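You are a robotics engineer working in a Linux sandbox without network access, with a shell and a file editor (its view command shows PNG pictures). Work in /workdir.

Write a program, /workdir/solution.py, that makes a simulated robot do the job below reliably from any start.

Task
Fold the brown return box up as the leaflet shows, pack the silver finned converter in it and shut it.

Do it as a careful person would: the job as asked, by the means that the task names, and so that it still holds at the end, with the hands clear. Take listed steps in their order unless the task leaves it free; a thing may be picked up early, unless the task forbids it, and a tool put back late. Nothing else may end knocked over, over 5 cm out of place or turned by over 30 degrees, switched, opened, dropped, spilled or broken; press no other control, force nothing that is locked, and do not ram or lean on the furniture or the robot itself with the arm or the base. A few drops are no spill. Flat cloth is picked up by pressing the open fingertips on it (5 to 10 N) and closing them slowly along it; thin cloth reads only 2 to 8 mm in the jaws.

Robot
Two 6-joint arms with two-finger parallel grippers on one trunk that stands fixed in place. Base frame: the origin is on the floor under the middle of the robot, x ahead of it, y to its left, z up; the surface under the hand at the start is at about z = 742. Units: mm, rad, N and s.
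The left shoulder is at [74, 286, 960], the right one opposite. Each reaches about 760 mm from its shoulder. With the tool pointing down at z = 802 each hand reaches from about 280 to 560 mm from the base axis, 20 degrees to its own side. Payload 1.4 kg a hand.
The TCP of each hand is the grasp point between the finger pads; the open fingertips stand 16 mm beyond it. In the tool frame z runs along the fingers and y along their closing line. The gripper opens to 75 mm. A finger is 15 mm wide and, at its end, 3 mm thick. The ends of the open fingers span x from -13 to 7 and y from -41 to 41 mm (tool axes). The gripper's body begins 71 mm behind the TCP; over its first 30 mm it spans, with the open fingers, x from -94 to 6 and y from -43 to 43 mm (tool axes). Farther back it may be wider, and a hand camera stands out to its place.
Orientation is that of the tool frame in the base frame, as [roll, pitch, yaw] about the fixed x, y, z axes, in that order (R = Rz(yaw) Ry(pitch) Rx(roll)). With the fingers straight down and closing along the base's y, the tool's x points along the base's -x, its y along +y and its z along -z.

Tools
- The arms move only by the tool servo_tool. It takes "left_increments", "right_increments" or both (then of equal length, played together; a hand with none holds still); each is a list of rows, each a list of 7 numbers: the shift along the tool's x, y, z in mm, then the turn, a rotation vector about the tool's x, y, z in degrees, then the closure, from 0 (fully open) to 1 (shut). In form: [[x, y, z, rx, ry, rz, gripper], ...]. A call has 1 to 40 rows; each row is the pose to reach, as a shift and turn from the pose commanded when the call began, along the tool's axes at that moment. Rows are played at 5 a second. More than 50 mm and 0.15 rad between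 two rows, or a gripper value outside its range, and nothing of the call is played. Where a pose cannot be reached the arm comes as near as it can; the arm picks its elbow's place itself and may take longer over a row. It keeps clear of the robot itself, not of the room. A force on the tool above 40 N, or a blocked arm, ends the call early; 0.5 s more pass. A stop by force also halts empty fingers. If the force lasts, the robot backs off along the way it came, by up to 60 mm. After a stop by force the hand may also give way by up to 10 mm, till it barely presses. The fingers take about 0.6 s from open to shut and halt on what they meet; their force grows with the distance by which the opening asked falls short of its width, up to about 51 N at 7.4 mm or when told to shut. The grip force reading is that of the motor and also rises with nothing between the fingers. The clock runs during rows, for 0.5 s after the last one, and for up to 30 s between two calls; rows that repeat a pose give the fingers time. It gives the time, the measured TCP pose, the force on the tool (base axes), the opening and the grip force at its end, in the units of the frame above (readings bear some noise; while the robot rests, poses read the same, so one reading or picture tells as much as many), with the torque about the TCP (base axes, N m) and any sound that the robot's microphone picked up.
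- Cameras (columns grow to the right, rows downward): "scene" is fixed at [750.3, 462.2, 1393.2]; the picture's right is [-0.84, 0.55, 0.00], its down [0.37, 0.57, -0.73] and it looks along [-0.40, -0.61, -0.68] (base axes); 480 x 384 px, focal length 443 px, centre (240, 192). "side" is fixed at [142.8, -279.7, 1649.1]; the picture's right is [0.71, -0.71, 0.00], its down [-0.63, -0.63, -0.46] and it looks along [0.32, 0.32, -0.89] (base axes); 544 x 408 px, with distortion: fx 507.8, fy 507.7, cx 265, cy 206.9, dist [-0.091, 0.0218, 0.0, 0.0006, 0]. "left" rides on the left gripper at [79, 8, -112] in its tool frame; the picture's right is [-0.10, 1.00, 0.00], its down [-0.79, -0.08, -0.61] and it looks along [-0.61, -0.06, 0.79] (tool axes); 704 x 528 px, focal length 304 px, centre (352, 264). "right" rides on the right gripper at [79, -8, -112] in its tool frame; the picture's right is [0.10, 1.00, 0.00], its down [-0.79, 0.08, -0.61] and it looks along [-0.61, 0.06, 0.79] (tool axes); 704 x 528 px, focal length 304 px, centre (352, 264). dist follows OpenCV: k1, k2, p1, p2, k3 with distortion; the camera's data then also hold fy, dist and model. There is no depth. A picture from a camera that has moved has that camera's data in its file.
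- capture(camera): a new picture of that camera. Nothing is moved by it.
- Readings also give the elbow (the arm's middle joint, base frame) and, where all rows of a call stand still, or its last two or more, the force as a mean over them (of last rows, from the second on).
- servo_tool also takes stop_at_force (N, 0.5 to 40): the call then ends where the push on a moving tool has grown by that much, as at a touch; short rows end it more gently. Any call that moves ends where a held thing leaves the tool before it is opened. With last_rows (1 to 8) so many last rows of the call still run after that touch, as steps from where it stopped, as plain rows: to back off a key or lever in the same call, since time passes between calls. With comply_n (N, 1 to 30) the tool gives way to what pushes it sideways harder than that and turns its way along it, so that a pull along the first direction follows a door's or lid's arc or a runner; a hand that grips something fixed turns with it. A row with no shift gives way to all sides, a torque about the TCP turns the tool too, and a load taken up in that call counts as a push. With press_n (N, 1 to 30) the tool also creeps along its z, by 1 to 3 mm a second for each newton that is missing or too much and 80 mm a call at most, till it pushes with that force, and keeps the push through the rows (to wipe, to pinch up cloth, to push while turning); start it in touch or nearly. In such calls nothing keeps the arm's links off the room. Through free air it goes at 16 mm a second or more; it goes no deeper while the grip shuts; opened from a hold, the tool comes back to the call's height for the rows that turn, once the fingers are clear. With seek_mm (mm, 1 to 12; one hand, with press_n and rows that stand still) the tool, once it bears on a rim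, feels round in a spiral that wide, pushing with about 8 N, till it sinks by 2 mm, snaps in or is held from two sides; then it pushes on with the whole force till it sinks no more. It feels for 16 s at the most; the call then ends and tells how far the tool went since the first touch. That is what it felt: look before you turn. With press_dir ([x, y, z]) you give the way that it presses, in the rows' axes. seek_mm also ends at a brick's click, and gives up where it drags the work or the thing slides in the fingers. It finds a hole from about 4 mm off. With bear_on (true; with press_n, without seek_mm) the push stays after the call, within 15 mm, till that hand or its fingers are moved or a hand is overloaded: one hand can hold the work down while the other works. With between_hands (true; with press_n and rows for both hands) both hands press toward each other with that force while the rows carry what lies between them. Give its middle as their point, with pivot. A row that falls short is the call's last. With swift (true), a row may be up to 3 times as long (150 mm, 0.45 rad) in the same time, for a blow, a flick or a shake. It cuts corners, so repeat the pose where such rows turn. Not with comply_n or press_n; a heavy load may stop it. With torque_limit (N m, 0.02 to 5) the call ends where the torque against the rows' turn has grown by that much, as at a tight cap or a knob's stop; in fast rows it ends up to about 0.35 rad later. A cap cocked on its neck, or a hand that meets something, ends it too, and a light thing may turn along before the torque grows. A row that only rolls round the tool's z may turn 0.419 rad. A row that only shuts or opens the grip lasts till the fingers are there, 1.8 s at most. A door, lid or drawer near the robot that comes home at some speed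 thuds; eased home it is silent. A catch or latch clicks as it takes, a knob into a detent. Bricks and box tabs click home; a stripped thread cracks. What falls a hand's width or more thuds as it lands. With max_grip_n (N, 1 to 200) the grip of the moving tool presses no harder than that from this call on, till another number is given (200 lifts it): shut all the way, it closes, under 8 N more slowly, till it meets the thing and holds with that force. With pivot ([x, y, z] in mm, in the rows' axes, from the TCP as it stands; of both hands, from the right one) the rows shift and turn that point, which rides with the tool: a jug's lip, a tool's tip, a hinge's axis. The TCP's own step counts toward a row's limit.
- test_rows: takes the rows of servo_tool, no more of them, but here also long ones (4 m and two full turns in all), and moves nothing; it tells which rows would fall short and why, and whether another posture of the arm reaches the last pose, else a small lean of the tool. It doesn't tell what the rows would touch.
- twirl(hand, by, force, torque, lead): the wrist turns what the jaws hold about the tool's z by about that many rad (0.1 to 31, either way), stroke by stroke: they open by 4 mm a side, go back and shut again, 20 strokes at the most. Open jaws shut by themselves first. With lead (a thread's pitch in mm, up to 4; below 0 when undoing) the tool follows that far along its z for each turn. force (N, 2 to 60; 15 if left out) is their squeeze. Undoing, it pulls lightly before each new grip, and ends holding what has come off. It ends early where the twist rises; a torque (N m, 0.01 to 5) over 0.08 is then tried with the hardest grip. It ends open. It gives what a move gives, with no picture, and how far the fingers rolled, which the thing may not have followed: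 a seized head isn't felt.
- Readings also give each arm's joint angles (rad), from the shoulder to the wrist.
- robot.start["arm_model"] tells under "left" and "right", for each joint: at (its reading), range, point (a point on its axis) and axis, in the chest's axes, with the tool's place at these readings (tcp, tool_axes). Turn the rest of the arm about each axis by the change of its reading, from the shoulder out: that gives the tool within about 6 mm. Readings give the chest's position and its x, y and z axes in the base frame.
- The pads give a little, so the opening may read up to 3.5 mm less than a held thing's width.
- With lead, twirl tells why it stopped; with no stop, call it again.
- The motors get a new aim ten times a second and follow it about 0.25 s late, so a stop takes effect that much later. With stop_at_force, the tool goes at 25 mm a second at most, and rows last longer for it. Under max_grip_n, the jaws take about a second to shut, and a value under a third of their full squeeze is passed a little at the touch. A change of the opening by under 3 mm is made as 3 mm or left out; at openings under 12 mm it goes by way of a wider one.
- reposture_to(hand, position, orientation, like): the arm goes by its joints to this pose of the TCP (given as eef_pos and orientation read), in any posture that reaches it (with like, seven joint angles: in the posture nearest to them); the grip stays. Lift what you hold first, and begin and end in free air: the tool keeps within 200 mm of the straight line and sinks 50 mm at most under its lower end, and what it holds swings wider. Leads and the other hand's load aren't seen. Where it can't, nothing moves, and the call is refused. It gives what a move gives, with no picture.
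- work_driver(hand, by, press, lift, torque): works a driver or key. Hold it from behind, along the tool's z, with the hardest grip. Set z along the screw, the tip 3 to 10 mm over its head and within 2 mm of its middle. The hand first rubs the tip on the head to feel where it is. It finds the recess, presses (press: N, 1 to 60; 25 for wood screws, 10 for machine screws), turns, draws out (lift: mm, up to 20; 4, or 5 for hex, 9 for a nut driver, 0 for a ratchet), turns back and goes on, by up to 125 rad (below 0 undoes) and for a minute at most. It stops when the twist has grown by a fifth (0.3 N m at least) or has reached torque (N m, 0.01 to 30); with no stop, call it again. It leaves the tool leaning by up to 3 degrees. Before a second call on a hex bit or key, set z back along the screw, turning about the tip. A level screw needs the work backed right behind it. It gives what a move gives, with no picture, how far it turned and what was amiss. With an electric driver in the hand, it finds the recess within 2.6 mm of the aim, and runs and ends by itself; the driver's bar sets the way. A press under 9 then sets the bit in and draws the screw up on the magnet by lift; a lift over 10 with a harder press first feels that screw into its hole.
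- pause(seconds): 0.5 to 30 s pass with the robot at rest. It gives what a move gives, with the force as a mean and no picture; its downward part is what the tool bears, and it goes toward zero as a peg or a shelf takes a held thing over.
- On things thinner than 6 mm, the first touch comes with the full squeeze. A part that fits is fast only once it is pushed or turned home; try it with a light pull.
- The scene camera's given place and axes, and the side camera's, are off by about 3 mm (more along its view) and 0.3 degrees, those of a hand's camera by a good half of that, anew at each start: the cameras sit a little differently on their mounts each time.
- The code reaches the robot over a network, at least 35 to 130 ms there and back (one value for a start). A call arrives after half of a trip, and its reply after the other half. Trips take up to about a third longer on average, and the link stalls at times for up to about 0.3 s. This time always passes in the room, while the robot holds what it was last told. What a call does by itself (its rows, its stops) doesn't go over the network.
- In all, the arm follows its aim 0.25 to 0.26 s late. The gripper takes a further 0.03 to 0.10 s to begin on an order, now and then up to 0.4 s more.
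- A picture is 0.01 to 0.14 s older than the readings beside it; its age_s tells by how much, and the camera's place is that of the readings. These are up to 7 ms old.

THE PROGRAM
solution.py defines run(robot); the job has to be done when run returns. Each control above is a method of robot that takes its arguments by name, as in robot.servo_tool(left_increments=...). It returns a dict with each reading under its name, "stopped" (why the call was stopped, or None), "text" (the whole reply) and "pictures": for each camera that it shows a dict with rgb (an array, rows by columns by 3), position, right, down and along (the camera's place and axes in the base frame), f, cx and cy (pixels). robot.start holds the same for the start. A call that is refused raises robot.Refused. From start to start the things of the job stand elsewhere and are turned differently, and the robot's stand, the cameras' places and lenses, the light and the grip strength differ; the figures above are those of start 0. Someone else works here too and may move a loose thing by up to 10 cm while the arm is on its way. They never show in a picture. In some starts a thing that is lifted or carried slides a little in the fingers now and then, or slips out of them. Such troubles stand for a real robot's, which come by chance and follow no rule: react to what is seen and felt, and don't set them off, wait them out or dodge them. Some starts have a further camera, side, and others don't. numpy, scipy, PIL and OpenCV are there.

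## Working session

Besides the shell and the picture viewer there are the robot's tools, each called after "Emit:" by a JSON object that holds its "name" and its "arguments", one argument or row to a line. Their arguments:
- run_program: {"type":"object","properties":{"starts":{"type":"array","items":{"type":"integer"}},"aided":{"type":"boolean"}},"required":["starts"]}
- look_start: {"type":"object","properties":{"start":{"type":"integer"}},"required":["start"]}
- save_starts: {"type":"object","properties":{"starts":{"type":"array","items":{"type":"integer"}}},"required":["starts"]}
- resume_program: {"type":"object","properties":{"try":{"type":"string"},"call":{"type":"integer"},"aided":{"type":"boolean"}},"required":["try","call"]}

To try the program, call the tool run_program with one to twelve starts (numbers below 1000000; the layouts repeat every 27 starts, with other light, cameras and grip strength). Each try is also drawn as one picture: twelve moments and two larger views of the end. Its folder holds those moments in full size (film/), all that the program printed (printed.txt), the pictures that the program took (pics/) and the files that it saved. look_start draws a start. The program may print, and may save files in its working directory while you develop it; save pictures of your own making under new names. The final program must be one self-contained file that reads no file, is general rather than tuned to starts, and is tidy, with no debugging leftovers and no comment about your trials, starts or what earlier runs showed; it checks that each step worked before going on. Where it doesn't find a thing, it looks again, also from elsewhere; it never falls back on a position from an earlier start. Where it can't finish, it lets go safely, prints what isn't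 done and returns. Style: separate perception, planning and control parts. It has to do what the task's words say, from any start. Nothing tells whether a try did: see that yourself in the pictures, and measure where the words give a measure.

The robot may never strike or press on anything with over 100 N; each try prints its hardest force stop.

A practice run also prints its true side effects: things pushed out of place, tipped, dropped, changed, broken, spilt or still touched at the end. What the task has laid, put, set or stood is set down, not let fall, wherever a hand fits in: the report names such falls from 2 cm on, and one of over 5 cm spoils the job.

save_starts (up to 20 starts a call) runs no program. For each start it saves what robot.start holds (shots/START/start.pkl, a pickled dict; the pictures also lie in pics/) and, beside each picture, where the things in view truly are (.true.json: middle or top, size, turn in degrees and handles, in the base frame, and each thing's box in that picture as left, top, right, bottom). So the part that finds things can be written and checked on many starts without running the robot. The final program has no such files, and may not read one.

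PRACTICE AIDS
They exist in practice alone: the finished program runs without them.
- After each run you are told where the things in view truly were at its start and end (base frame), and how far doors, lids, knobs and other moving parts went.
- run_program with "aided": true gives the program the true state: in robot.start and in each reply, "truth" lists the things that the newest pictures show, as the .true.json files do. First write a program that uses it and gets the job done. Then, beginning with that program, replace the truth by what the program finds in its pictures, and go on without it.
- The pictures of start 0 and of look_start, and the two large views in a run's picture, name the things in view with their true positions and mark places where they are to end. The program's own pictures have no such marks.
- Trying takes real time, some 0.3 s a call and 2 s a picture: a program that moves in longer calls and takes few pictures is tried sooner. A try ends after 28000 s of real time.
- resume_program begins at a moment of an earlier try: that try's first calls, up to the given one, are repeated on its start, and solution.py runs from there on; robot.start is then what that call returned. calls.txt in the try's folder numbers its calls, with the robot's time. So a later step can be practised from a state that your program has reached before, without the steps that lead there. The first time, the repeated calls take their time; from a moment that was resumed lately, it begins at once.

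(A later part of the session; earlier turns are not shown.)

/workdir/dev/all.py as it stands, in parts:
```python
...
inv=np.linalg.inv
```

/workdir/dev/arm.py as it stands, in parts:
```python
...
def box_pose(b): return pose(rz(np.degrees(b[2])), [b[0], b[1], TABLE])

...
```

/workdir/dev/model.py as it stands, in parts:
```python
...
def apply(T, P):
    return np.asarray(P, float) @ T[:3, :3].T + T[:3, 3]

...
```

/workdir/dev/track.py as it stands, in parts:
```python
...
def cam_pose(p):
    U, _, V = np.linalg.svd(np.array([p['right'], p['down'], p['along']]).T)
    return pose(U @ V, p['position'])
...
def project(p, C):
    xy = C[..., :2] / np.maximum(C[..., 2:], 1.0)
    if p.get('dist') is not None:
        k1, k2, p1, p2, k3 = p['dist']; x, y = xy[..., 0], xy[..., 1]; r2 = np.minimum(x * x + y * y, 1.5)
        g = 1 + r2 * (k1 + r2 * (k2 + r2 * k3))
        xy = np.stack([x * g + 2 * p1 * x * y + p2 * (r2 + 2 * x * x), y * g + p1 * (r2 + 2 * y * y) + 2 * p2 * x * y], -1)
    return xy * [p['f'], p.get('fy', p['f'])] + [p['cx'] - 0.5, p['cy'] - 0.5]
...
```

```bash
cd /workdir; cat dev/mont.py; python3 dev/mont.py v/m1.png 3 1.0 shots/{0,4,6,12,25,26}/pics/000_scene.png; cat dev/trueposes.json | head -c 1500; python3 - <<'E'
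import json
for s in range(27):
    T={}
    for c in ('scene','left','right'):
        for t in json.load(open(f'/workdir/shots/{s}/pics/000_{c}.true.json'))['things']: T[t['name']]=t
    b=T['brown return box']; c=T.get('silver finned converter')
    print(s,b['centre'],b['yaw']+90,c and (c['centre'],c['yaw']))
E
```

```text
import sys,cv2,numpy as np,glob
# usage: mont.py out cols scale files...
out,cols,sc=sys.argv[1],int(sys.argv[2]),float(sys.argv[3])
ims=[]
for f in sys.argv[4:]:
    im=cv2.imread(f); im=cv2.resize(im,None,fx=sc,fy=sc,interpolation=cv2.INTER_AREA if sc<1 else cv2.INTER_CUBIC)
    cv2.putText(im,f.split('/')[-1][:-4],(4,16),0,0.55,(0,255,255),1,cv2.LINE_AA); ims.append(im)
H=max(i.shape[0] for i in ims);W=max(i.shape[1] for i in ims)
ims=[cv2.copyMakeBorder(i,0,H-i.shape[0],0,W-i.shape[1],0) for i in ims]
while len(ims)%cols: ims.append(np.zeros_like(ims[0]))
cv2.imwrite(out,np.vstack([np.hstack(ims[i:i+cols]) for i in range(0,len(ims),cols)]))
[[394.07175903846013, -33.422081312964266, -0.05462488569520838], [385.8191343672132, 92.37836461352657, 0.21964097333635307], [389.8752110575892, 116.39539964640146, 0.2525312865645964], [421.35026777414646, 76.12289827851907, -0.1716107877403197], [383.68885839211146, 168.38224623628142, 0.3954139063922778], [381.1070767882794, 97.21285598479783, 0.16645801672456728], [495.5805805581621, 117.96988361717817, -0.543169501257048], [312.8037025244651, 52.864144043402106, 0.11363250115980587], [362.06964019258834, 137.48544967949712, 0.17974441982459613], [383.95068773067453, 87.31839338392908, -0.03245215049938289], [322.55259774446415, 93.97391122181719, -0.16505271001979582], [425.907873047603, 80.38930321571394, -0.03405244355346421], [310.09589462826824, 162.6284730723631, 0.44553884717809655], [301.3721600298701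, 135.2153457634609, -0.23640147844380793], [395.2076542794101, 136.80486430902258, 0.4873824378155723], [405.1162037503483, 108.64792651059929, -0.11931928346387252], [393.74775531143104, 74.78327589239379, 0.4350044606318256], [380.3346629217094, 137.4278608735171, 0.5133604322201726], [364.2213957157266, 98.94061574268736, -0.338226284823], [326.664021933135, 122.6433478049576, 0.0972950717155547], [334.42224626663653, 123.87936047295835, -0.6619966509188352], [266.97777764862826, 136.79268350666166, -0.059366735680792385], [327.10433351859035, 199.13008294002006, -0.06524379026853877], [328.6938892395344, 136.8068956708787, 0.0506403568289763], [335.3800903909720 [394.0, -33.0, 741.0] -3.0 ([377.0, -201.0, 752.0], -158.0)
1 [386.0, 92.0, 741.0] 13.0 ([328.0, -132.0, 752.0], 17.0)
2 [390.0, 116.0, 741.0] 14.0 ([457.0, -97.0, 752.0], 22.0)
3 [421.0, 76.0, 741.0] -10.0 ([432.0, -94.0, 752.0], -166.0)
4 [384.0, 168.0, 741.0] 23.0 ([461.0, -16.0, 752.0], 141.0)
5 [381.0, 97.0, 741.0] 9.0 ([534.0, -86.0, 752.0], -122.0)
6 [496.0, 118.0, 741.0] -31.0 ([385.0, -67.0, 753.0], 74.0)
7 [313.0, 53.0, 741.0] 6.0 ([287.0, -128.0, 752.0], 45.0)
8 [362.0, 137.0, 741.0] 10.0 ([468.0, -89.0, 752.0], -176.0)
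9 [384.0, 87.0, 741.0] -2.0 ([593.0, -94.0, 752.0], -14.0)
10 [323.0, 94.0, 741.0] -9.0 ([451.0, -68.0, 752.0], -3.0)
11 [426.0, 80.0, 741.0] -2.0 ([500.0, -125.0, 752.0], 75.0)
12 [310.0, 163.0, 741.0] 26.0 ([240.0, -25.0, 752.0], 63.0)
13 [301.0, 135.0, 741.0] -14.0 ([372.0, -82.0, 752.0], 122.0)
14 [395.0, 137.0, 741.0] 28.0 ([234.0, -39.0, 752.0], -4.0)
15 [405.0, 109.0, 741.0] -7.0 ([401.0, -100.0, 752.0], 20.0)
16 [394.0, 75.0, 741.0] 25.0 ([452.0, -90.0, 752.0], -139.0)
17 [380.0, 137.0, 741.0] 29.0 ([357.0, -46.0, 752.0], 24.0)
18 [364.0, 99.0, 741.0] -19.0 ([499.0, -83.0, 752.0], 5.0)
19 [327.0, 123.0, 741.0] 6.0 ([343.0, -81.0, 752.0], -8.0)
20 [334.0, 124.0, 741.0] -38.0 ([241.0, -81.0, 752.0], 21.0)
21 [267.0, 137.0, 741.0] -3.0 ([333.0, -30.0, 752.0], 165.0)
22 [327.0, 199.0, 741.0] -4.0 ([462.0, -30.0, 752.0], -116.0)
23 [329.0, 137.0, 741.0] 3.0 ([463.0, -36.0, 752.0], 143.0)
24 [335.0, 163.0, 741.0] 30.0 ([403.0, -53.0, 752.0], -163.0)
25 [390.0, 11.0, 741.0] -12.0 ([369.0, -142.0, 752.0], -13.0)
26 [396.0, 202.0, 741.0] -31.0 ([383.0, 12.0, 752.0], -143.0)
```

View /workdir/v/m1.png

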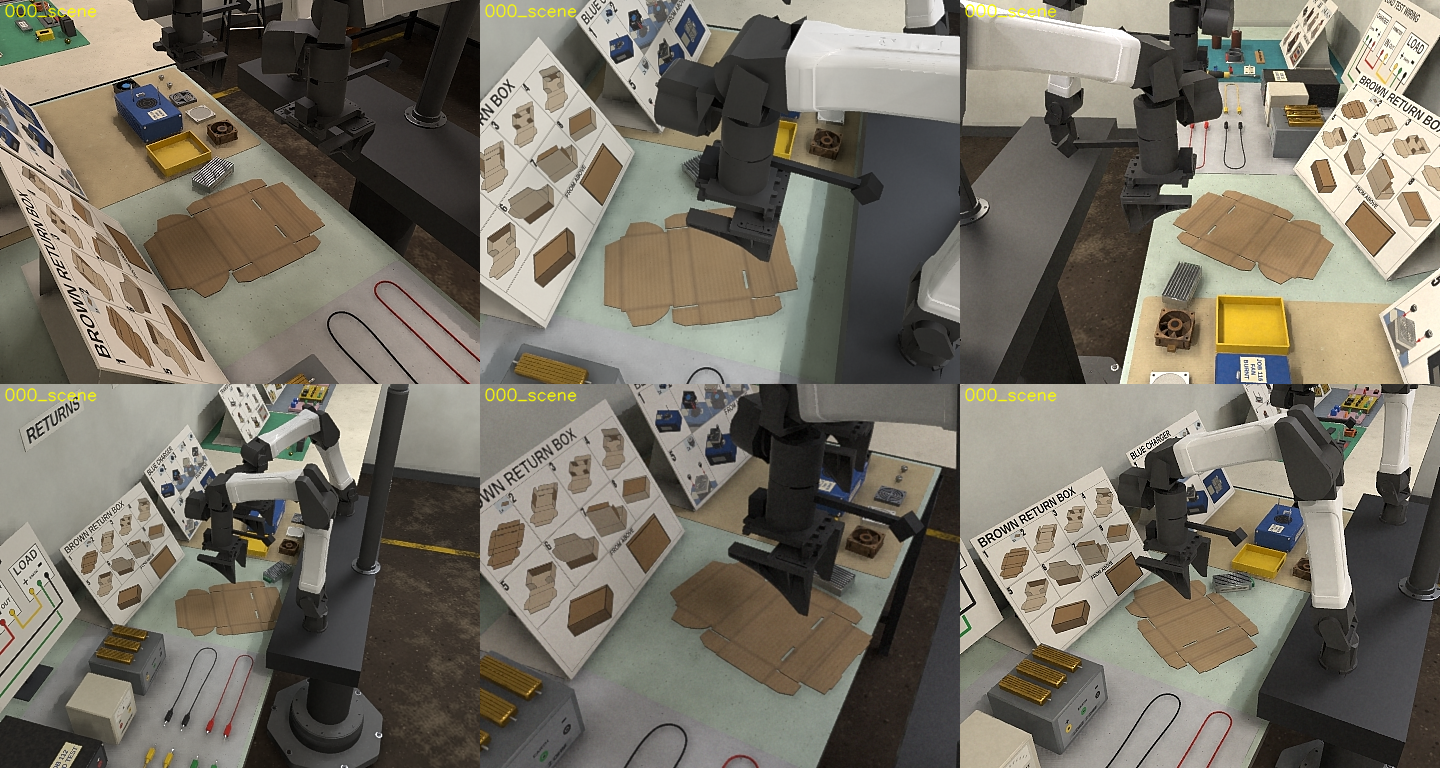

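```bash
cd /workdir; ls runs/061_start1/pics runs/054_start1/pics runs/045_start1/pics runs/040_start1/pics | grep -v json | tr '\n' ' '; python3 dev/mont.py v/m1.png 3 0.7 $(ls runs/061_start1/pics/*left.png | head -4) $(ls runs/061_start1/pics/*right.png | head -3) $(ls runs/054_start1/pics/*left.png | tail -2)
```

```text
runs/040_start1/pics: 092_scene.png 093_side.png 106_right.png  runs/045_start1/pics: 143_right.png  runs/054_start1/pics: 146_right.png 167_left.png 181_left.png 182_scene.png  runs/061_start1/pics: 205_left.png 213_left.png 221_left.png 236_left.png 237_scene.png 250_right.png 259_left.png 260_right.png 274_left.png 275_right.png 282_left.png 283_right.png 291_left.png 292_right.png 
```

View /workdir/v/m1.png

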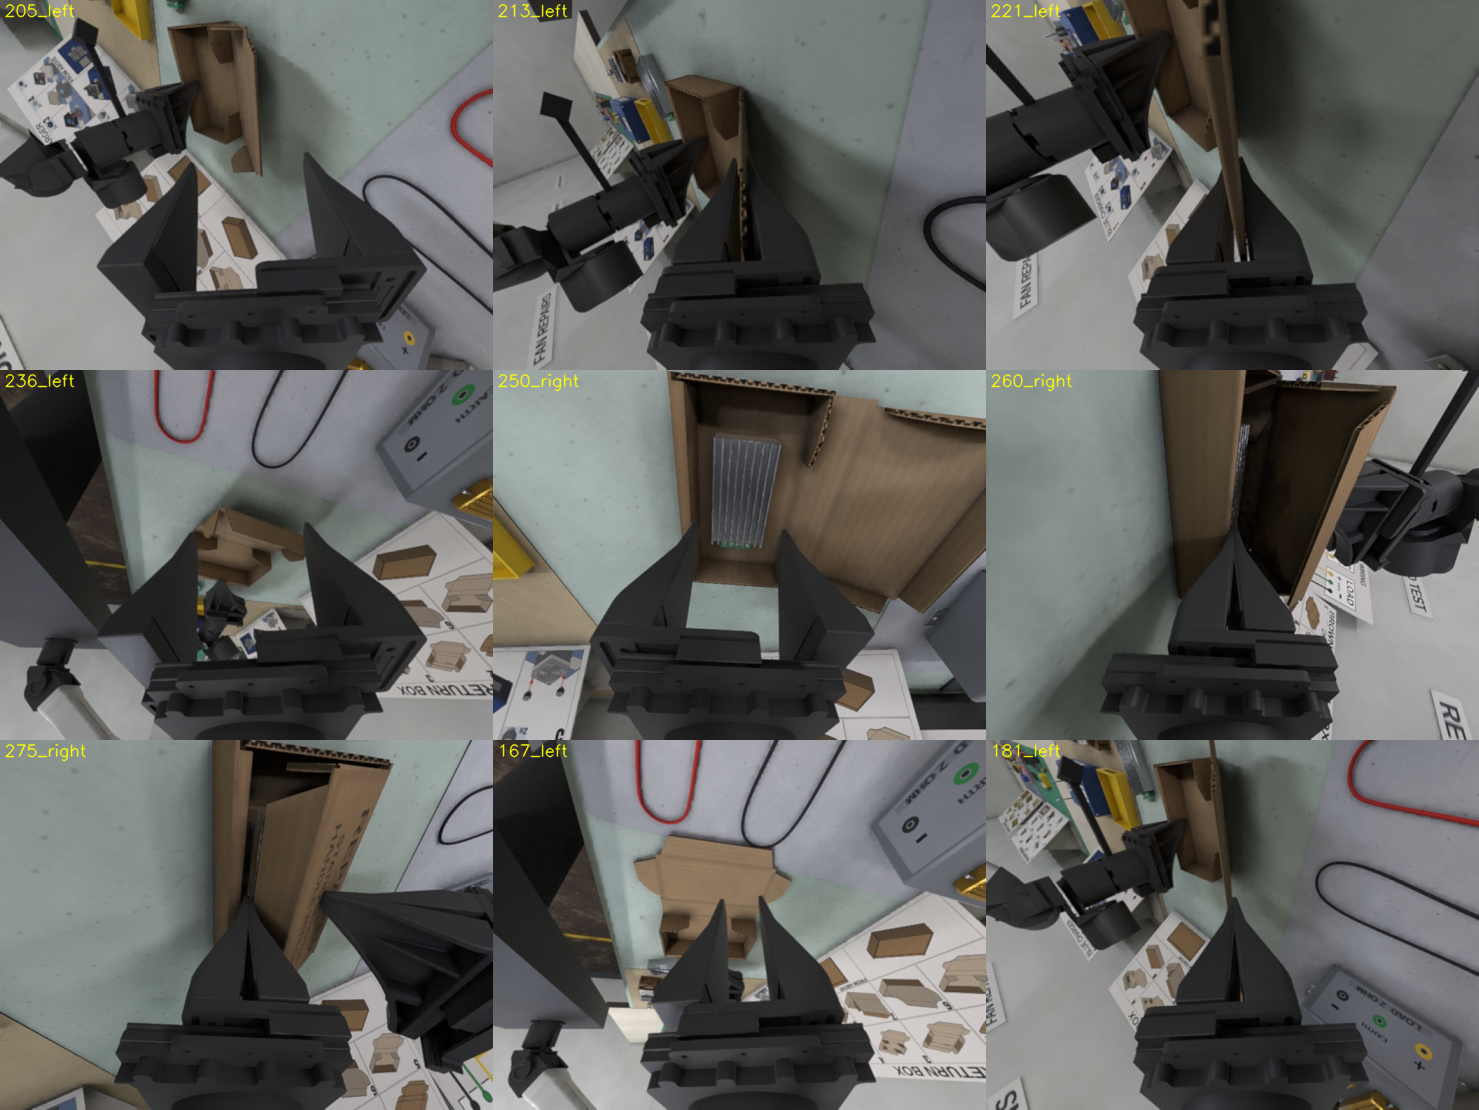

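```bash
cd /workdir; cat dev/all.py; cat > /tmp/c1.py <<'E'
exec(open('/workdir/dev/all.py').read())
ST={0:(200,-250),1:(200,-200),7:(200,-200),11:(200,-200),2:(250,-150),5:(250,-150),9:(250,-150),15:(250,-150),18:(250,-150),3:(200,-150),16:(200,-150),4:(150,-100),12:(150,-100),14:(150,-100),17:(150,-100),21:(150,-100),22:(150,-100),6:(300,-100),8:(150,-150),10:(150,-150),13:(150,-150),19:(150,-150),20:(150,-150),23:(200,-100),24:(200,-100),25:(250,-200),26:(150,-50)}
json.dump(ST,open('/workdir/dev/stands.json','w'))
TP=json.load(open('/workdir/dev/trueposes.json'))
for n in range(40):
    s=pickle.load(open(f'/workdir/shots/{n}/start.pkl','rb')); e,yR=ST[n%27]; B=box_pose(TP[n%27])
    for h in ('left','right'):
        p=s['pictures'][h]; C=inv(cam_pose(p)); rgb=p['rgb'].astype(float)
        def col(P):
            c=apply(C,P); xy=project(p,c); ok=(c[:,2]>20)&(xy[:,0]>0)&(xy[:,0]<703)&(xy[:,1]>0)&((xy[:,1]<215)|((xy[:,1]<330)&(abs(xy[:,0]-352)>220)))
            if ok.sum()<30: return None
            v=rgb[xy[ok,1].astype(int),xy[ok,0].astype(int)]; v=v[v.mean(1)>np.percentile(v.mean(1),30)]
            return np.median(v,0)
        g=lambda x,y,z:np.stack(np.meshgrid(np.arange(*x,4),np.arange(*y,4),[z]),-1).reshape(-1,3).astype(float)
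        card=col(apply(B,g((-90,160),(-50,50),3)))
        M=g((e+30,e+400),(yR+30,yR+400),740); L=apply(inv(B),M); M=M[(abs(L[:,1])>150)|(L[:,0]>230)]; mat=col(M)
        tan=col(np.vstack([g((e+290,e+400),(yR-130,yR-30),740)]))
        grey=col(g((e+30,e+250),(yR+470,yR+600),740))
        hand=rgb[455:520,260:440].reshape(-1,3).mean(0)
        f=lambda v:'      -        ' if v is None else '%3.0f %5.2f %5.2f'%(v[1],np.log(v[0]/v[2]),np.log(v[1]**2/v[0]/v[2])/2)
        print('%2d %s'%(n,h[0]),'hand',f(hand),'| card',f(card),'| mat',f(mat),'| tan',f(tan),'| grey',f(grey), p.get('dist') is not None, p['f'])
E
python3 /tmp/c1.py
```

```text
for _f in ['kin','base','model','track','arm']: exec(open(f'/workdir/dev/{_f}.py').read())
import json
def trueT(s):
    x,y,a=json.load(open('/workdir/dev/trueposes.json'))[s%27]; return pose(rz(np.degrees(a)),[x,y,740])
inv=np.linalg.inv
 0 l hand  42 -0.03 -0.03 | card 105  0.45  0.02 | mat 160 -0.02  0.04 | tan 143  0.34  0.05 | grey 149 -0.03 -0.03 False 303.8
 0 r hand  36 -0.05 -0.01 | card  91  0.45  0.04 | mat 127 -0.02  0.08 | tan       -         | grey       -         False 303.8
 1 l hand  34 -0.05 -0.02 | card  87  0.45  0.04 | mat 135 -0.03  0.05 | tan 113  0.29  0.05 | grey 130 -0.06 -0.02 False 303.8
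 1 r hand  33 -0.05 -0.03 | card  94  0.42  0.02 | mat 136 -0.05  0.05 | tan       -         | grey 141 -0.07 -0.03 False 303.8
 2 l hand  37  0.11  0.02 | card  97  0.57  0.07 | mat 150  0.10  0.09 | tan 118  0.42  0.09 | grey 149  0.08  0.01 False 303.8
 2 r hand  36  0.25 -0.01 | card  99  0.68  0.05 | mat 151  0.21  0.07 | tan       -         | grey 143  0.20 -0.00 False 303.8
 3 l hand  34  0.12  0.02 | card  97  0.58  0.06 | mat 149  0.10  0.09 | tan 110  0.48  0.10 | grey 147  0.08  0.01 False 303.8
 3 r hand  41  0.05  0.00 | card 110  0.54  0.06 | mat 172  0.08  0.07 | tan       -         | grey       -         False 303.8
 4 l hand  51 -0.08  0.02 | card 131  0.38  0.07 | mat 187 -0.07  0.08 | tan 149  0.26  0.09 | grey 182 -0.08  0.01 False 303.8
 4 r hand  45 -0.03  0.01 | card       -         | mat 152 -0.01  0.07 | tan 142  0.35  0.09 | grey       -         False 303.8
 5 l hand  53 -0.02  0.01 | card 140  0.44  0.06 | mat 207 -0.01  0.08 | tan 139  0.38  0.08 | grey 200 -0.03  0.00 False 303.8
 5 r hand  43  0.08 -0.03 | card 107  0.55  0.03 | mat 157  0.09  0.05 | tan       -         | grey       -         False 303.8
 6 l hand  45  0.03 -0.00 | card 107  0.51  0.05 | mat 161  0.02  0.07 | tan 148  1.56  0.58 | grey 167  0.02 -0.00 False 303.8
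 6 r hand  42  0.07  0.00 | card       -         | mat 166  0.05  0.08 | tan       -         | grey 163  0.04  0.01 False 303.8
 7 l hand  38  0.04  0.01 | card 100  0.51  0.06 | mat 141  0.04  0.08 | tan 135  0.38  0.08 | grey 145  0.03  0.01 False 303.8
 7 r hand  36  0.10  0.01 | card  98  0.56  0.06 | mat 156  0.08  0.08 | tan       -         | grey 137  0.07  0.01 False 303.8
 8 l hand  40  0.09 -0.00 | card 110  0.53  0.04 | mat 161  0.08  0.06 | tan 122  0.43  0.07 | grey 158  0.06 -0.01 False 303.8
 8 r hand  36  0.04 -0.03 | card       -         | mat 144  0.08  0.06 | tan 102  1.81  0.58 | grey       -         False 303.8
 9 l hand  42 -0.02 -0.00 | card 102  0.46  0.05 | mat 162 -0.01  0.07 | tan 134  0.31  0.07 | grey 151 -0.02 -0.00 False 303.8
 9 r hand  47 -0.00  0.01 | card 107  0.45  0.05 | mat 168 -0.01  0.07 | tan       -         | grey 143 -0.02  0.00 False 303.8
10 l hand  35  0.15 -0.01 | card  92  0.60  0.05 | mat 134  0.13  0.06 | tan  97  0.51  0.07 | grey 134  0.11 -0.01 False 303.8
10 r hand  41  0.04 -0.01 | card  97  0.52  0.05 | mat 151  0.06  0.07 | tan       -         | grey       -         False 303.8
11 l hand  37  0.13 -0.01 | card  98  0.59  0.04 | mat 149  0.11  0.06 | tan 103  0.49  0.07 | grey 148  0.09 -0.01 False 303.8
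11 r hand  39  0.11 -0.02 | card  92  0.58  0.04 | mat 143  0.10  0.07 | tan       -         | grey       -         False 303.8
12 l hand  33  0.08  0.01 | card  92  0.53  0.05 | mat 133  0.07  0.08 | tan 122  0.40  0.09 | grey 128  0.04  0.00 False 303.8
12 r hand  38  0.13  0.00 | card 106  0.56  0.05 | mat 150  0.10  0.08 | tan       -         | grey 142  0.08  0.00 False 303.8
13 l hand  35  0.06  0.02 | card 105  0.51  0.07 | mat 152  0.04  0.08 | tan 117  0.41  0.08 | grey 132  0.02  0.01 False 303.8
13 r hand  43  0.09  0.01 | card       -         | mat 134  0.10  0.09 | tan  96  1.16  0.28 | grey       -         False 303.8
14 l hand  44  0.05  0.01 | card 105  0.52  0.06 | mat 171  0.05  0.08 | tan 147  0.39  0.09 | grey 155  0.05  0.00 False 303.8
14 r hand  38  0.22 -0.00 | card 103  0.64  0.05 | mat 144  0.17  0.07 | tan       -         | grey 160  0.15  0.02 False 303.8
15 l hand  48  0.07 -0.01 | card 117  0.53  0.04 | mat 181  0.06  0.06 | tan 152  0.38  0.08 | grey 173  0.05 -0.01 False 303.8
15 r hand  44  0.11 -0.01 | card 119  0.56  0.05 | mat 181  0.09  0.06 | tan       -         | grey 160  0.07 -0.01 False 303.8
16 l hand  33  0.00  0.01 | card  93  0.48  0.06 | mat 135  0.01  0.08 | tan 100  0.40  0.09 | grey 125 -0.01  0.00 False 303.8
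16 r hand  40 -0.06 -0.01 | card       -         | mat 122 -0.02  0.08 | tan       -         | grey       -         False 303.8
17 l hand  39  0.05  0.00 | card  95  0.51  0.05 | mat 156  0.03  0.07 | tan 136  0.37  0.07 | grey 148  0.03 -0.01 False 303.8
17 r hand  48  0.11  0.00 | card 123  0.53  0.05 | mat 176  0.06  0.07 | tan       -         | grey 200  0.07  0.06 False 303.8
18 l hand  36  0.01  0.00 | card  98  0.49  0.05 | mat 147  0.01  0.06 | tan 102  0.40  0.08 | grey 140  0.00  0.00 False 303.8
18 r hand  44  0.14 -0.01 | card 104  0.60  0.05 | mat 158  0.14  0.07 | tan       -         | grey       -         False 303.8
19 l hand  36  0.09  0.02 | card 103  0.54  0.06 | mat 141  0.08  0.08 | tan 140  0.41  0.08 | grey 142  0.06  0.01 False 303.8
19 r hand  34  0.20 -0.00 | card  90  0.64  0.06 | mat 117  0.15  0.07 | tan       -         | grey 122  0.12 -0.01 False 303.8
20 l hand  48  0.08  0.00 | card 107  0.53  0.05 | mat 172  0.07  0.07 | tan 147  0.39  0.08 | grey 165  0.05  0.00 False 303.8
20 r hand  43  0.05  0.02 | card 113  0.49  0.07 | mat 141  0.02  0.09 | tan       -         | grey 168  0.00  0.01 False 303.8
21 l hand  42  0.04  0.00 | card 100  0.51  0.06 | mat 160  0.03  0.07 | tan 135  0.35  0.08 | grey 158  0.02  0.00 False 303.8
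21 r hand  47  0.13 -0.01 | card 123  0.55  0.05 | mat 152  0.09  0.06 | tan       -         | grey 183  0.08 -0.01 False 303.8
22 l hand  39 -0.01 -0.02 | card  91  0.45  0.04 | mat 126 -0.01  0.06 | tan  94  0.35  0.06 | grey 135 -0.02 -0.02 False 303.8
22 r hand  42 -0.09 -0.03 | card       -         | mat 142 -0.06  0.06 | tan       -         | grey       -         False 303.8
23 l hand  41  0.05  0.01 | card 121  0.49  0.05 | mat 183  0.03  0.08 | tan 128  0.40  0.08 | grey 164  0.03  0.00 False 303.8
23 r hand  37  0.00  0.00 | card       -         | mat 128  0.03  0.09 | tan 109  0.38  0.08 | grey       -         False 303.8
24 l hand  44  0.03 -0.01 | card 112  0.48  0.04 | mat 157  0.03  0.07 | tan 126  0.37  0.07 | grey 158  0.01 -0.01 False 303.8
24 r hand  40  0.02 -0.01 | card       -         | mat 133  0.02  0.07 | tan       -         | grey       -         False 303.8
25 l hand  36 -0.00 -0.00 | card 104  0.47  0.04 | mat 155  0.00  0.07 | tan 128  1.57  0.57 | grey 147 -0.01 -0.01 False 303.8
25 r hand  43  0.02 -0.01 | card 108  0.48  0.05 | mat 154  0.03  0.07 | tan       -         | grey 138  0.03 -0.01 False 303.8
26 l hand  39  0.04  0.01 | card 109  0.49  0.07 | mat 161  0.02  0.07 | tan 122  0.38  0.09 | grey 156  0.03  0.01 False 303.8
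26 r hand  59 -0.04  0.02 | card 125  0.44  0.07 | mat 130 -0.03  0.09 | tan       -         | grey       -         False 303.8
27 l hand  35  0.06 -0.01 | card  84  0.54  0.05 | mat 125  0.06  0.08 | tan 115  0.40  0.07 | grey 125  0.04 -0.00 False 303.8
27 r hand  38  0.09 -0.00 | card  97  0.56  0.05 | mat 144  0.08  0.08 | tan       -         | grey 136  0.07 -0.00 False 303.8
28 l hand  46  0.05 -0.01 | card 119  0.52  0.04 | mat 181  0.05  0.05 | tan 148  0.36  0.06 | grey 175  0.03 -0.01 False 303.8
28 r hand  45 -0.09  0.02 | card 113  0.39  0.07 | mat 167 -0.08  0.08 | tan       -         | grey 162 -0.10  0.01 False 303.8
29 l hand  42  0.10 -0.02 | card 114  0.56  0.04 | mat 165  0.09  0.06 | tan 118  0.45  0.06 | grey 165  0.08 -0.01 False 303.8
29 r hand  39  0.05 -0.02 | card 100  0.51  0.03 | mat 132  0.06  0.06 | tan       -         | grey       -         False 303.8
30 l hand  36  0.10 -0.02 | card  99  0.56  0.04 | mat 153  0.08  0.05 | tan 142  0.42  0.06 | grey 145  0.07 -0.02 False 303.8
30 r hand  35  0.17 -0.03 | card  97  0.60  0.02 | mat 153  0.13  0.05 | tan       -         | grey 135  0.11 -0.02 False 303.8
31 l hand  45 -0.04 -0.01 | card 112  0.43  0.04 | mat 164 -0.01  0.07 | tan 124  0.35  0.06 | grey 163 -0.03 -0.01 False 303.8
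31 r hand  36 -0.05 -0.01 | card  92  0.47  0.05 | mat 133  0.00  0.07 | tan       -         | grey       -         False 303.8
32 l hand  38  0.05  0.01 | card 113  0.50  0.06 | mat 164  0.04  0.08 | tan 114  1.39  0.50 | grey 144  0.03  0.01 False 303.8
32 r hand  46  0.09 -0.01 | card       -         | mat 149  0.09  0.08 | tan       -         | grey       -         False 303.8
33 l hand  41 -0.01 -0.02 | card  97  0.46  0.04 | mat 147 -0.01  0.05 | tan 135  1.52  0.56 | grey 151 -0.01 -0.01 False 303.8
33 r hand  39  0.02 -0.02 | card       -         | mat 159  0.02  0.06 | tan       -         | grey 144  0.01 -0.01 False 303.8
34 l hand  34 -0.01 -0.02 | card  94  0.46  0.04 | mat 132 -0.01  0.06 | tan 122  0.33  0.06 | grey 138 -0.01 -0.02 False 303.8
34 r hand  35 -0.04 -0.04 | card  96  0.44  0.01 | mat 143 -0.03  0.04 | tan       -         | grey       -         False 303.8
35 l hand  35 -0.12 -0.03 | card  96  0.36  0.03 | mat 149 -0.10  0.05 | tan 132  0.24  0.05 | grey 143 -0.12 -0.03 False 303.8
35 r hand  40 -0.08 -0.02 | card 108  0.36  0.03 | mat 164 -0.08  0.06 | tan       -         | grey 159 -0.11 -0.01 False 303.8
36 l hand  47 -0.06  0.02 | card 124  0.42  0.07 | mat 181 -0.04  0.09 | tan 132  0.31  0.09 | grey 177 -0.06  0.01 False 303.8
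36 r hand  63  0.04  0.02 | card 139  0.50  0.07 | mat 198  0.05  0.08 | tan       -         | grey       -         False 303.8
37 l hand  43 -0.01  0.02 | card 124  0.44  0.07 | mat 172 -0.01  0.08 | tan 121  0.36  0.08 | grey 175 -0.02  0.01 False 303.8
37 r hand  64 -0.04  0.01 | card 134  0.44  0.06 | mat 198 -0.02  0.08 | tan       -         | grey       -         False 303.8
38 l hand  40 -0.05  0.01 | card 105  0.43  0.07 | mat 159 -0.03  0.08 | tan 116  0.34  0.09 | grey 156 -0.05  0.01 False 303.8
38 r hand  41  0.11 -0.01 | card  96  0.57  0.05 | mat 143  0.11  0.06 | tan       -         | grey       -         False 303.8
39 l hand  43 -0.02 -0.00 | card 105  0.43  0.04 | mat 154 -0.01  0.07 | tan 136  0.32  0.07 | grey 149 -0.03 -0.00 False 303.8
39 r hand  38  0.07 -0.00 | card 105  0.50  0.05 | mat 152  0.06  0.08 | tan       -         | grey 145  0.03  0.00 False 303.8
```

```bash
cd /workdir; for r in 021 040 045 054; do echo "--- $r"; cut -c1-150 runs/${r}_start1/printed.txt; done; echo; grep -n "up l\|roll\|squeeze\|down\|rest" runs/044_start1/printed.txt | cut -c1-150
```

```text
--- 021
press l 0.3 0.2 3.6 F -0.0 0.1 -14.1 || 386 92 13 0
drag l -0.6 0.1 4.2 F -6.1 0.1 -16.2 || 365 90 6 0
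drag l -0.3 -1.0 3.8 F 0.3 0.3 -15.6 || 
== drag call 8 t=15
hold r -4.4 -44.4 2.9 F 0.3 0.6 -22.7 || 
push l -0.6 116.4 -0.1 F 0.2 -13.3 -3.3 || 
lift l 0.2 109.7 21.4 F 0.1 -11.9 -1.1 |ls=35| 365 89 6 0
seat l 0.9 125.4 0.9 F 0.0 -0.8 -2.2 |ls=12| 
top l -1.1 61.4 20.6 F 0.0 -3.7 -4.9 |ls=135 lfe=-2 lbe=-2| 
off l -2.6 102.2 70.0 F 0.1 0.7 2.5 |ls=70| 
== left_side call 20 t=46
hold l -3.6 45.3 1.7 F 0.1 -0.6 -22.2 || 366 89 6 0
push r 0.7 -116.4 1.2 F 0.1 13.6 -3.7 || 
lift r 1.3 -113.5 15.5 F -0.3 12.2 1.0 |rs=23| 366 90 6 0
seat r -1.7 -127.3 2.2 F 0.4 1.6 -3.9 |rs=6| 
top r -1.0 -60.7 23.2 F -0.0 2.8 -4.3 |rs=134| 
off r -1.0 -101.7 70.3 F -0.0 -0.3 1.1 |rs=69| 
== right_side call 30 t=72
down r -78.7 -108.4 16.7 F 0.1 2.8 -3.0 || 
ear r -78.5 -63.4 18.5 F 1.3 1.9 -1.0 |rs=93 rfe=35| 
ear r -73.6 -84.5 20.2 F 5.7 1.6 -1.8 |rs=94 wt=1| 368 90 7 0
pinch 2.2 r -58.5 -93.6 23.5 F 4.1 1.2 -1.9 |rs=89 rfe=17| 371 91 9 0
off r -22.9 -83.3 70.8 F -0.1 0.4 0.8 |rs=69| 
down r 77.9 -109.4 16.3 F -0.1 0.2 -0.1 || 
ear r 75.4 -57.8 21.6 F -1.2 0.2 -0.4 |rs=85 rbe=59| 
ear r 25.7 -65.0 14.2 F -0.3 -0.5 0.0 |rs=66 rbe=156| 
pinch 6.7 r 25.6 -77.0 20.0 F 0.0 -0.5 -0.5 |rs=89 rbe=172| 371 90 9 0
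off r 22.8 -81.7 69.3 F 0.1 -0.2 2.3 |rs=60 rbe=98| 
hold r -0.2 -46.3 3.6 F 0.5 1.2 -16.9 || 
down l -76.5 108.3 14.2 F -0.4 -3.8 -4.2 || 
ear l -75.4 62.4 17.4 F 0.7 -2.7 -3.3 |ls=94 lfe=41| 373 90 8 0
ear l -59.6 76.0 20.2 F 3.6 -0.9 -2.2 |lfe=44| 383 86 4 0
pinch 2.2 l -51.8 89.9 21.6 F 3.1 -0.4 -1.9 |ls=80 lfe=34| 385 86 2 0
off l -25.1 81.7 70.7 F 0.3 0.0 1.9 |ls=70 lfe=22| 
down l 82.1 106.8 16.8 F -0.1 -0.9 -1.2 || 
ear l 81.5 65.2 19.5 F -1.6 -2.8 -2.8 |ls=96 lbe=12| 386 85 1 0
ear l 39.1 74.4 17.3 F -2.2 -1.8 -1.5 |lbe=6| 383 85 3 0
pinch 1.4 l 32.2 84.4 19.0 F -1.2 -1.3 -0.9 |ls=84| 
off l 23.1 83.4 73.4 F 0.0 -0.6 0.4 |ls=70| 
== ears call 56 t=141
hold r -46.7 -59.6 2.4 F 0.3 1.0 -25.3 || 383 86 3 0
push l 29.6 28.9 79.5 F -1.8 1.4 2.5 || 
lift l 21.5 34.2 95.0 F -0.8 1.0 0.8 || 
seat l -141.9 54.3 0.2 F 0.5 -0.5 -2.5 || 
top l -41.7 51.9 35.3 F -0.1 0.0 0.2 || 391 82 -3 0
off l -110.2 53.9 71.3 F -0.2 1.4 2.7 || 
== prefold call 66 t=167
--- 040
hold l 149.8 74.2 3.4 F 0.4 -0.8 -15.7 |ls=70 rs=69 lfe=-1 lbe=-1| 366 89 6 0
swing right front ear 1 24.8 159.8
down r -78.5 -91.0 21.3 F 0.7 0.3 -1.4 || 
pinch 2.0 r -75.0 -72.4 24.6 F 0.2 0.2 -1.2 |rs=79 rfe=24| 366 88 6 1
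turned r -14.3 -73.1 23.6 F 0.1 0.5 -1.7 |rfe=159 fw=2 bw=-6 l=4| 366 88 6 2
off r -44.1 -67.5 75.4 F -0.2 0.0 1.3 |rs=69 rfe=85 bw=-1 l=1| 366 88 6 0
swing right back ear -1 -35.3 -130.3
down r 76.1 -90.1 22.3 F 0.3 0.0 -0.2 || 
pinch 2.0 r 71.3 -100.6 21.8 F 0.3 -0.3 -0.4 |rs=84 rbe=-34 fw=0 bw=4| 366 88 6 4
turned r 27.8 -106.7 23.9 F -0.4 -0.0 -1.4 |rs=82 rbe=-127 fw=2 bw=-7 l=5| 366 88 6 2
off r 50.7 -123.0 63.8 F -0.3 0.3 2.1 |rbe=-82 fw=1 bw=-1 l=1| 366 88 6 0
hold r 150.0 -73.5 4.2 F 0.2 0.1 -15.5 |rbe=-66| 361 88 4 0
swing left front ear 1 33.8 158.8
down l -75.7 85.3 21.7 F 0.9 -0.1 -4.0 || 
pinch 2.0 l -71.4 67.5 22.0 F -0.8 -0.1 1.2 |ls=79 lfe=34 rbe=-65| 
turned l -15.2 73.1 20.8 F 0.0 -0.3 -0.5 |lfe=158 bw=-4 l=3| 361 88 4 1
off l -45.4 66.8 76.7 F -0.1 0.1 2.1 |ls=70 lfe=84 bw=-2 l=1| 360 88 4 0
swing left back ear -1 -46.2 -131.2
down l 83.4 91.9 24.2 F 0.2 -0.1 -1.6 |rs=83 lbe=1 bw=0 l=0| 360 88 4 1
pinch 2.0 l 72.4 109.8 20.4 F -0.3 -0.5 -0.6 |ls=84 rs=84 lbe=-46 bw=3| 360 88 4 3
turned l 19.9 112.1 21.8 F 0.4 -0.5 -1.6 |ls=83 rs=80 lbe=-130 bw=-4 l=3| 360 88 4 1
off l 50.9 122.8 66.0 F -0.2 -0.3 2.3 |rs=83 lbe=-84 bw=-0 l=0| 360 88 4 0
== ears call 56 t=165
carry 8 left 1 1
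pinch l 1.9 84.3 23.2 F -0.1 -0.1 -2.9 |ls=77 rs=75 lbe=-68 rbe=-60| 353 87 5 2
there l -1.4 83.1 21.9 F 0.4 -0.1 -0.5 |ls=78 lbe=-53| 379 62 70 2
off l 1.0 102.7 70.0 F 0.9 0.5 2.0 |ls=74| 
carry 3 right 1 1
pinch r -1.4 84.5 22.8 F 0.0 0.4 -0.6 |ls=77| 375 63 71 2
there r 0.4 85.2 22.6 F 0.2 -0.4 -1.6 |ls=78| 384 60 90 2
off r -2.2 99.8 68.1 F 0.3 0.2 1.0 |ls=74| 
== turn call 69 t=194
hold l 38.0 9.9 4.5 F -1.6 -0.0 -27.7 |ls=82 rs=83 lbe=-52 rbe=-62 bw=1| 383 61 90 0
push r -127.0 10.0 0.9 F 11.6 0.2 -3.3 || 383 62 91 0
lift r -119.2 9.3 28.9 F 9.7 0.0 -0.1 |rbe=-63 fw=12 wt=12 iw=11| 384 62 91 0
lift r -99.2 9.1 57.0 F 3.9 0.1 0.1 |lbe=-52 fw=38| 
lift r -55.7 10.5 66.7 F 2.2 0.3 0.1 |lfe=87 rfe=87 fw=78 wt=7 iw=6| 
rest r -155.0 12.4 43.8 F 0.2 0.1 0.7 |lfe=84 rfe=85 fw=33 wt=1 iw=1| 
== front_up call 79 t=220
--- 045
lift 13.2 r -43.3 12.7 13.5 F -0.6 -0.3 4.2 |ls=87 rs=87 lfe=90 rfe=90 lbe=-53 rbe=-63 fw=89 bw=2 wt=72 iw=100| 384 62 91 0
grip 16 9.8 r -44.7 11.9 13.8 F -0.5 -0.0 1.7 |wt=70 iw=109| 
  NOTE heard: click, click
push 8.7 r -44.3 11.2 4.3 F -0.1 0.0 -15.8 |ls=88 rs=88 wt=83 iw=98| 
off r -48.1 13.1 65.0 F 0.2 -0.0 1.7 |iw=97| 
== click call 109 t=267
--- 054
bar r -35.5 -5.5 41.0 F 0.5 -0.7 -22.9 |ls=89 rs=89 lfe=90 rfe=90 lbe=-53 rbe=-63 fw=90 bw=1 wt=91 iw=88 l=1| 384 62 91 0
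swing left back ear -1 -52.9 67.1
down l 66.5 109.4 25.7 F 0.4 0.2 -1.9 |wt=94 iw=85| 
pinch 2.0 l 67.5 109.3 24.3 F 0.2 0.3 -2.5 || 
turned l 59.7 48.2 24.8 F 0.2 -1.3 -1.4 |lbe=66| 
off l 75.8 62.0 74.1 F -0.4 0.4 1.5 |lbe=10| 
swing left back ear 1 39.9 169.9
down l 79.4 74.4 25.9 F -0.2 -0.1 -2.2 || 
pinch 2.2 l 71.8 58.5 22.6 F 0.5 0.3 1.0 |lbe=40| 
turned l 14.1 69.8 22.4 F 0.1 -0.5 -1.7 |lbe=161 wt=94 iw=84| 384 62 90 0
off l 41.4 51.5 74.0 F 0.2 0.1 2.3 |lbe=88| 384 62 91 0
swing right back ear -1 -53.1 171.9
down l 61.3 -114.3 28.0 F 0.3 -0.6 -1.4 || 
pinch 2.0 l 64.7 -113.4 25.8 F 0.4 -1.0 -2.6 || 385 61 89 0
turned l 16.2 -61.5 26.3 F -2.7 -3.1 -4.0 || 382 54 99 0
off l 38.1 -47.5 70.8 F 0.2 -0.6 0.6 || 
== back_ears call 127 t=337
clamp 8.7 r -48.6 -0.6 12.7 F -0.0 0.1 1.2 |rbe=84 iw=86| 383 52 99 0
pitched r -46.9 -0.4 13.0 F 0.5 0.1 0.3 || 381 52 99 9
under l 173.2 -0.8 46.0 F -2.0 -0.0 -0.3 |bw=6 l=5| 382 50 99 9
level r -45.7 -0.6 12.7 F 0.2 -0.0 -8.0 |bw=14 l=11 lf=2| 383 50 99 1
up l 70.1 0.9 113.1 F -1.8 0.0 -1.1 |rbe=88 bw=72 lf=1| 
top l 30.4 -0.1 116.7 F -3.5 -0.2 -2.3 |lbe=90 rbe=90 bw=91| 
off l 215.8 1.1 148.2 F 0.2 0.1 0.1 |lbe=88 rbe=85 bw=42 l=1| 383 50 99 0
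== raise_lid call 140 t=372

2:roll 68 k1 o42 r -29.3 12.4 59.4 F 2.3 -0.2 -3.5 |lfe=89 rfe=89 fw=86 wt=49 iw=4| 
3:roll 76 k0 o42 r -22.1 12.7 54.3 F 1.6 -0.0 -4.3 |lfe=96 rfe=96 fw=91 wt=56 iw=6| 
4:roll 90 k0 o43 r -18.6 12.2 45.3 F 0.2 0.2 -6.8 |ls=85 rs=85 lfe=100 rfe=99 wt=71 iw=12| 
5:roll 104 k1 o40 r -19.4 10.6 40.2 F 0.1 -0.0 -10.7 |ls=87 rs=87 lfe=101 rfe=101 wt=80 iw=14| 
6:roll 120 k1 o37 r -25.7 12.3 18.9 F -2.0 0.3 -7.9 |ls=90 rs=90 lfe=90 rfe=90 fw=88 wt=98 iw=46| 
7:down r -48.9 13.2 2.4 F -1.0 -0.5 -2.9 |wt=97 iw=50| 
8:squeeze 15.1 r -49.0 12.9 4.0 F -0.6 -0.4 2.2 |ls=87 rs=87 wt=73 iw=97| 
9:== roll call 104 t=257
```

```bash
cd /workdir; for r in 041 042 043 056; do echo "--- $r"; cut -c1-150 runs/${r}_start1/printed.txt; done
```

```text
--- 041
seat r -87.7 12.8 51.6 F 0.6 -0.1 0.8 |ls=82 rs=83 lfe=84 rfe=85 lbe=-52 rbe=-63 fw=54 bw=1 wt=2 iw=2| 384 62 91 0
up r -53.3 12.3 69.1 F 2.8 -0.1 -1.0 |lfe=88 rfe=88 fw=83 wt=4 iw=3| 
roll 15 k1 o33 r -42.4 12.5 68.9 F 3.3 -0.1 -1.3 |lfe=91 rfe=90 fw=91 wt=7 iw=5| 
roll 35 k1 o35 r -39.2 11.7 58.4 F 5.5 0.3 -3.1 |lfe=110 rfe=114 fw=93 wt=13 iw=9| 
roll 55 k1 o38 r -30.6 11.5 53.8 F 6.2 0.7 -4.8 |lfe=119 rfe=126 wt=38 iw=10| 
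roll 72 k1 o38 r -19.8 13.4 47.3 F 3.8 0.8 -4.7 |lfe=114 rfe=119 wt=68 iw=8| 384 63 91 0
roll 88 k1 o38 r -20.4 13.6 45.5 F 2.5 0.4 -6.6 |lfe=113 rfe=115 wt=70| 
roll 104 k1 o35 r -21.0 13.0 44.9 F 2.2 0.1 -10.0 |rfe=113 wt=71 iw=10| 
roll 120 k1 o32 r -21.9 12.8 43.9 F 1.1 -0.1 -15.2 |ls=84 rs=84 iw=14| 
roll 136 k1 o29 r -22.7 12.3 43.2 F -0.4 -0.4 -20.0 |ls=86 rs=86 wt=76 iw=15| 
roll 150 k1 o24 r -23.5 11.5 40.8 F -0.4 -0.7 -18.8 |ls=89 rs=89 lfe=115 rfe=115 wt=81 iw=13| 
roll 165 k1 o18 r -29.1 11.3 41.3 F 0.7 -1.0 -19.6 |wt=84 iw=9| 
squeeze 0.0 r -38.1 11.1 41.9 F 0.1 -1.0 -19.6 |fw=91 wt=88 iw=1| 
off r -64.3 13.9 66.5 F 0.4 -0.1 1.8 |ls=82 rs=83 lfe=85 rfe=86 fw=70 wt=61 iw=3| 384 62 91 0
== roll call 107 t=253
--- 042
seat r -88.1 12.4 51.7 F 0.6 0.0 0.3 |ls=82 rs=83 lfe=84 rfe=85 lbe=-52 rbe=-63 fw=54 bw=1 wt=2 iw=2| 384 62 91 0
up r -53.6 12.6 70.6 F 2.2 0.2 -0.4 |lfe=88 rfe=88 fw=83 wt=4 iw=3| 
roll 15 k1 o33 r -41.2 12.5 70.6 F 2.9 -0.0 -0.7 |lfe=91 rfe=90 fw=91 wt=8 iw=6| 
roll 35 k1 o35 r -39.4 11.7 59.5 F 5.5 0.2 -3.0 |lfe=107 rfe=109 fw=92 wt=12 iw=9| 
roll 55 k1 o38 r -29.4 11.8 53.5 F 6.6 0.4 -5.0 |lfe=118 rfe=124 fw=93 wt=41 iw=11| 
roll 72 k1 o38 r -17.0 12.5 47.7 F 4.2 0.8 -4.3 |lfe=113 rfe=118 wt=68 iw=8| 384 63 91 0
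roll 85 k0 o39 r -16.8 12.4 46.8 F 3.1 0.8 -6.1 |lfe=110 rfe=114 wt=69 iw=10| 
rest r -93.5 10.1 64.8 F -0.6 0.2 0.8 |lfe=84 rfe=85 fw=53 wt=35 iw=2| 
== bend call 92 t=240
up r -45.6 12.6 64.9 F 1.7 0.0 -1.7 |lfe=87 rfe=87 fw=76 wt=39| 384 62 91 0
roll 68 k1 o42 r -28.0 12.8 59.0 F 1.9 -0.2 -3.1 |lfe=89 rfe=89 fw=87 wt=50 iw=4| 
roll 76 k0 o42 r -22.4 12.6 54.2 F 1.7 0.0 -4.3 |lfe=96 rfe=95 fw=90 wt=56 iw=6| 
roll 90 k0 o43 r -18.7 12.3 45.1 F 0.5 0.1 -6.9 |ls=85 rs=85 lfe=100 rfe=99 wt=71 iw=12| 
roll 104 k1 o40 r -18.5 11.4 40.5 F 0.4 -0.2 -11.2 |ls=87 rs=87 lfe=101 rfe=101 fw=91 wt=80 iw=14| 
roll 120 k1 o37 r -24.1 12.2 27.3 F -1.9 0.2 -8.9 |ls=91 rs=91 lfe=93 rfe=93 fw=90 wt=98 iw=30| 
roll 136 k0 o30 r -23.6 11.7 23.0 F -3.4 0.2 -5.9 |lfe=91 rfe=91 iw=36| 
roll 150 k1 o25 r -25.3 11.5 22.5 F -1.8 0.2 -5.3 |lfe=90 rfe=90 iw=39| 
roll 165 k1 o18 r -31.3 11.2 21.3 F -0.0 0.1 -7.8 |iw=54| 
squeeze 17.1 r -40.0 11.6 21.6 F -0.4 -0.1 -8.1 |lfe=91 rfe=91 wt=93 iw=62| 
off r -62.4 14.1 64.2 F 0.0 -0.2 2.6 |ls=82 rs=83 lfe=84 rfe=85 fw=53 wt=57 iw=32| 384 63 91 0
== roll call 112 t=263
--- 043
up r -45.4 12.8 64.9 F 1.7 0.0 -1.6 |ls=82 rs=83 lfe=87 rfe=87 lbe=-53 rbe=-63 fw=76 bw=1 wt=39 iw=2| 384 62 91 0
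roll 68 k0 o42 r -29.6 12.6 60.6 F 2.0 -0.1 -3.0 |lfe=89 rfe=89 fw=86 wt=47 iw=3| 
roll 76 k0 o43 r -22.9 12.6 53.9 F 1.9 -0.2 -4.5 |lfe=95 rfe=95 fw=90 wt=57 iw=6| 
roll 90 k0 o43 r -18.6 12.2 45.4 F 0.1 0.1 -6.5 |ls=84 rs=85 lfe=100 rfe=99 fw=91 wt=70 iw=12| 
roll 104 k1 o40 r -17.6 12.3 40.2 F -0.1 -0.1 -10.6 |ls=87 rs=87 lfe=101 rfe=101 wt=80 iw=14| 
roll 120 k1 o37 r -24.4 12.6 20.7 F -2.6 0.3 -8.1 |ls=91 rs=91 lfe=94 rfe=94 wt=99 iw=40| 
down k1 o29 r -49.6 14.0 5.8 F -0.3 -0.2 0.2 |lfe=90 rfe=90 fw=90 iw=50| 
  slipped
down k1 o26 r -50.7 13.0 9.0 F -0.2 -0.3 2.0 |lfe=89 rfe=89 fw=88 bw=2 wt=97 iw=55 l=2| 384 62 91 2
  slipped
down k1 o24 r -51.2 11.7 9.7 F 0.1 -0.3 1.0 |iw=60| 384 62 91 3
squeeze 21.3 r -48.9 12.1 5.9 F -0.3 -0.2 -2.4 |ls=89 rs=89 bw=1 wt=90 iw=70| 384 62 91 0
  slipped
squeeze 14.3 r -49.8 11.3 4.4 F -0.5 -0.0 -0.9 |ls=87 rs=87 wt=73 iw=99| 385 63 91 0
squeeze 8.4 r -43.8 11.7 3.8 F -0.6 -0.1 -1.0 |fw=90 wt=71 iw=109| 385 64 90 0
off r -60.8 13.2 65.2 F 0.1 -0.3 0.9 |ls=78 rs=78 lfe=84 rfe=84 fw=53 bw=0 wt=54 iw=56 l=1| 382 53 90 1
== roll call 117 t=269
--- 056
moved r -45.4 -0.9 12.3 F -0.3 0.3 -6.2 |ls=90 rs=90 lfe=90 rfe=90 lbe=88 rbe=85 fw=90 bw=42 wt=94 iw=86 lf=1| 440 -7 118 0
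wing 1 lean 25 flip 1 35.4 160.4
down l 122.6 101.4 66.7 F -1.6 -1.2 -2.7 || 
pinch 1.7 l 112.3 96.8 74.9 F -0.3 -0.4 -0.8 |llw=34 bw=39 l=4| 
turned 130 l 106.6 59.0 80.3 F -0.2 0.8 0.3 |llw=127 bw=40 l=2| 439 -7 118 0
turned 145 l 109.6 54.5 76.8 F -0.7 0.9 -0.2 |llw=142| 439 -8 118 0
turned 160 l 113.1 51.5 72.1 F -0.6 0.8 0.4 |llw=156 l=1 lf=-6| 439 -8 119 0
off l 123.1 79.2 126.6 F 0.2 0.0 1.0 |llw=84 lf=-1| 
wing -1 lean 25 flip 1 0.2 160.2
down l 125.3 -101.6 66.4 F -0.9 0.2 -0.4 || 439 -8 118 0
pinch 1.7 l 125.2 -101.6 65.8 F -1.7 0.4 -0.9 |l=-0| 
turned 130 l 113.3 -60.6 78.6 F -2.3 -3.1 -4.1 |rlw=128 bw=33 l=6| 440 -8 118 0
turned 145 l 116.3 -56.8 74.0 F -2.0 -2.7 -2.6 |rlw=143 bw=32| 441 -8 117 0
turned 160 l 120.2 -54.4 68.7 F -1.9 -2.2 -1.3 |rlw=157 bw=34 l=5 lf=-5| 
off l 130.2 -78.7 121.9 F -0.2 0.1 0.6 |rlw=84 bw=36 l=1 lf=-1| 
== wings call 157 t=428
```

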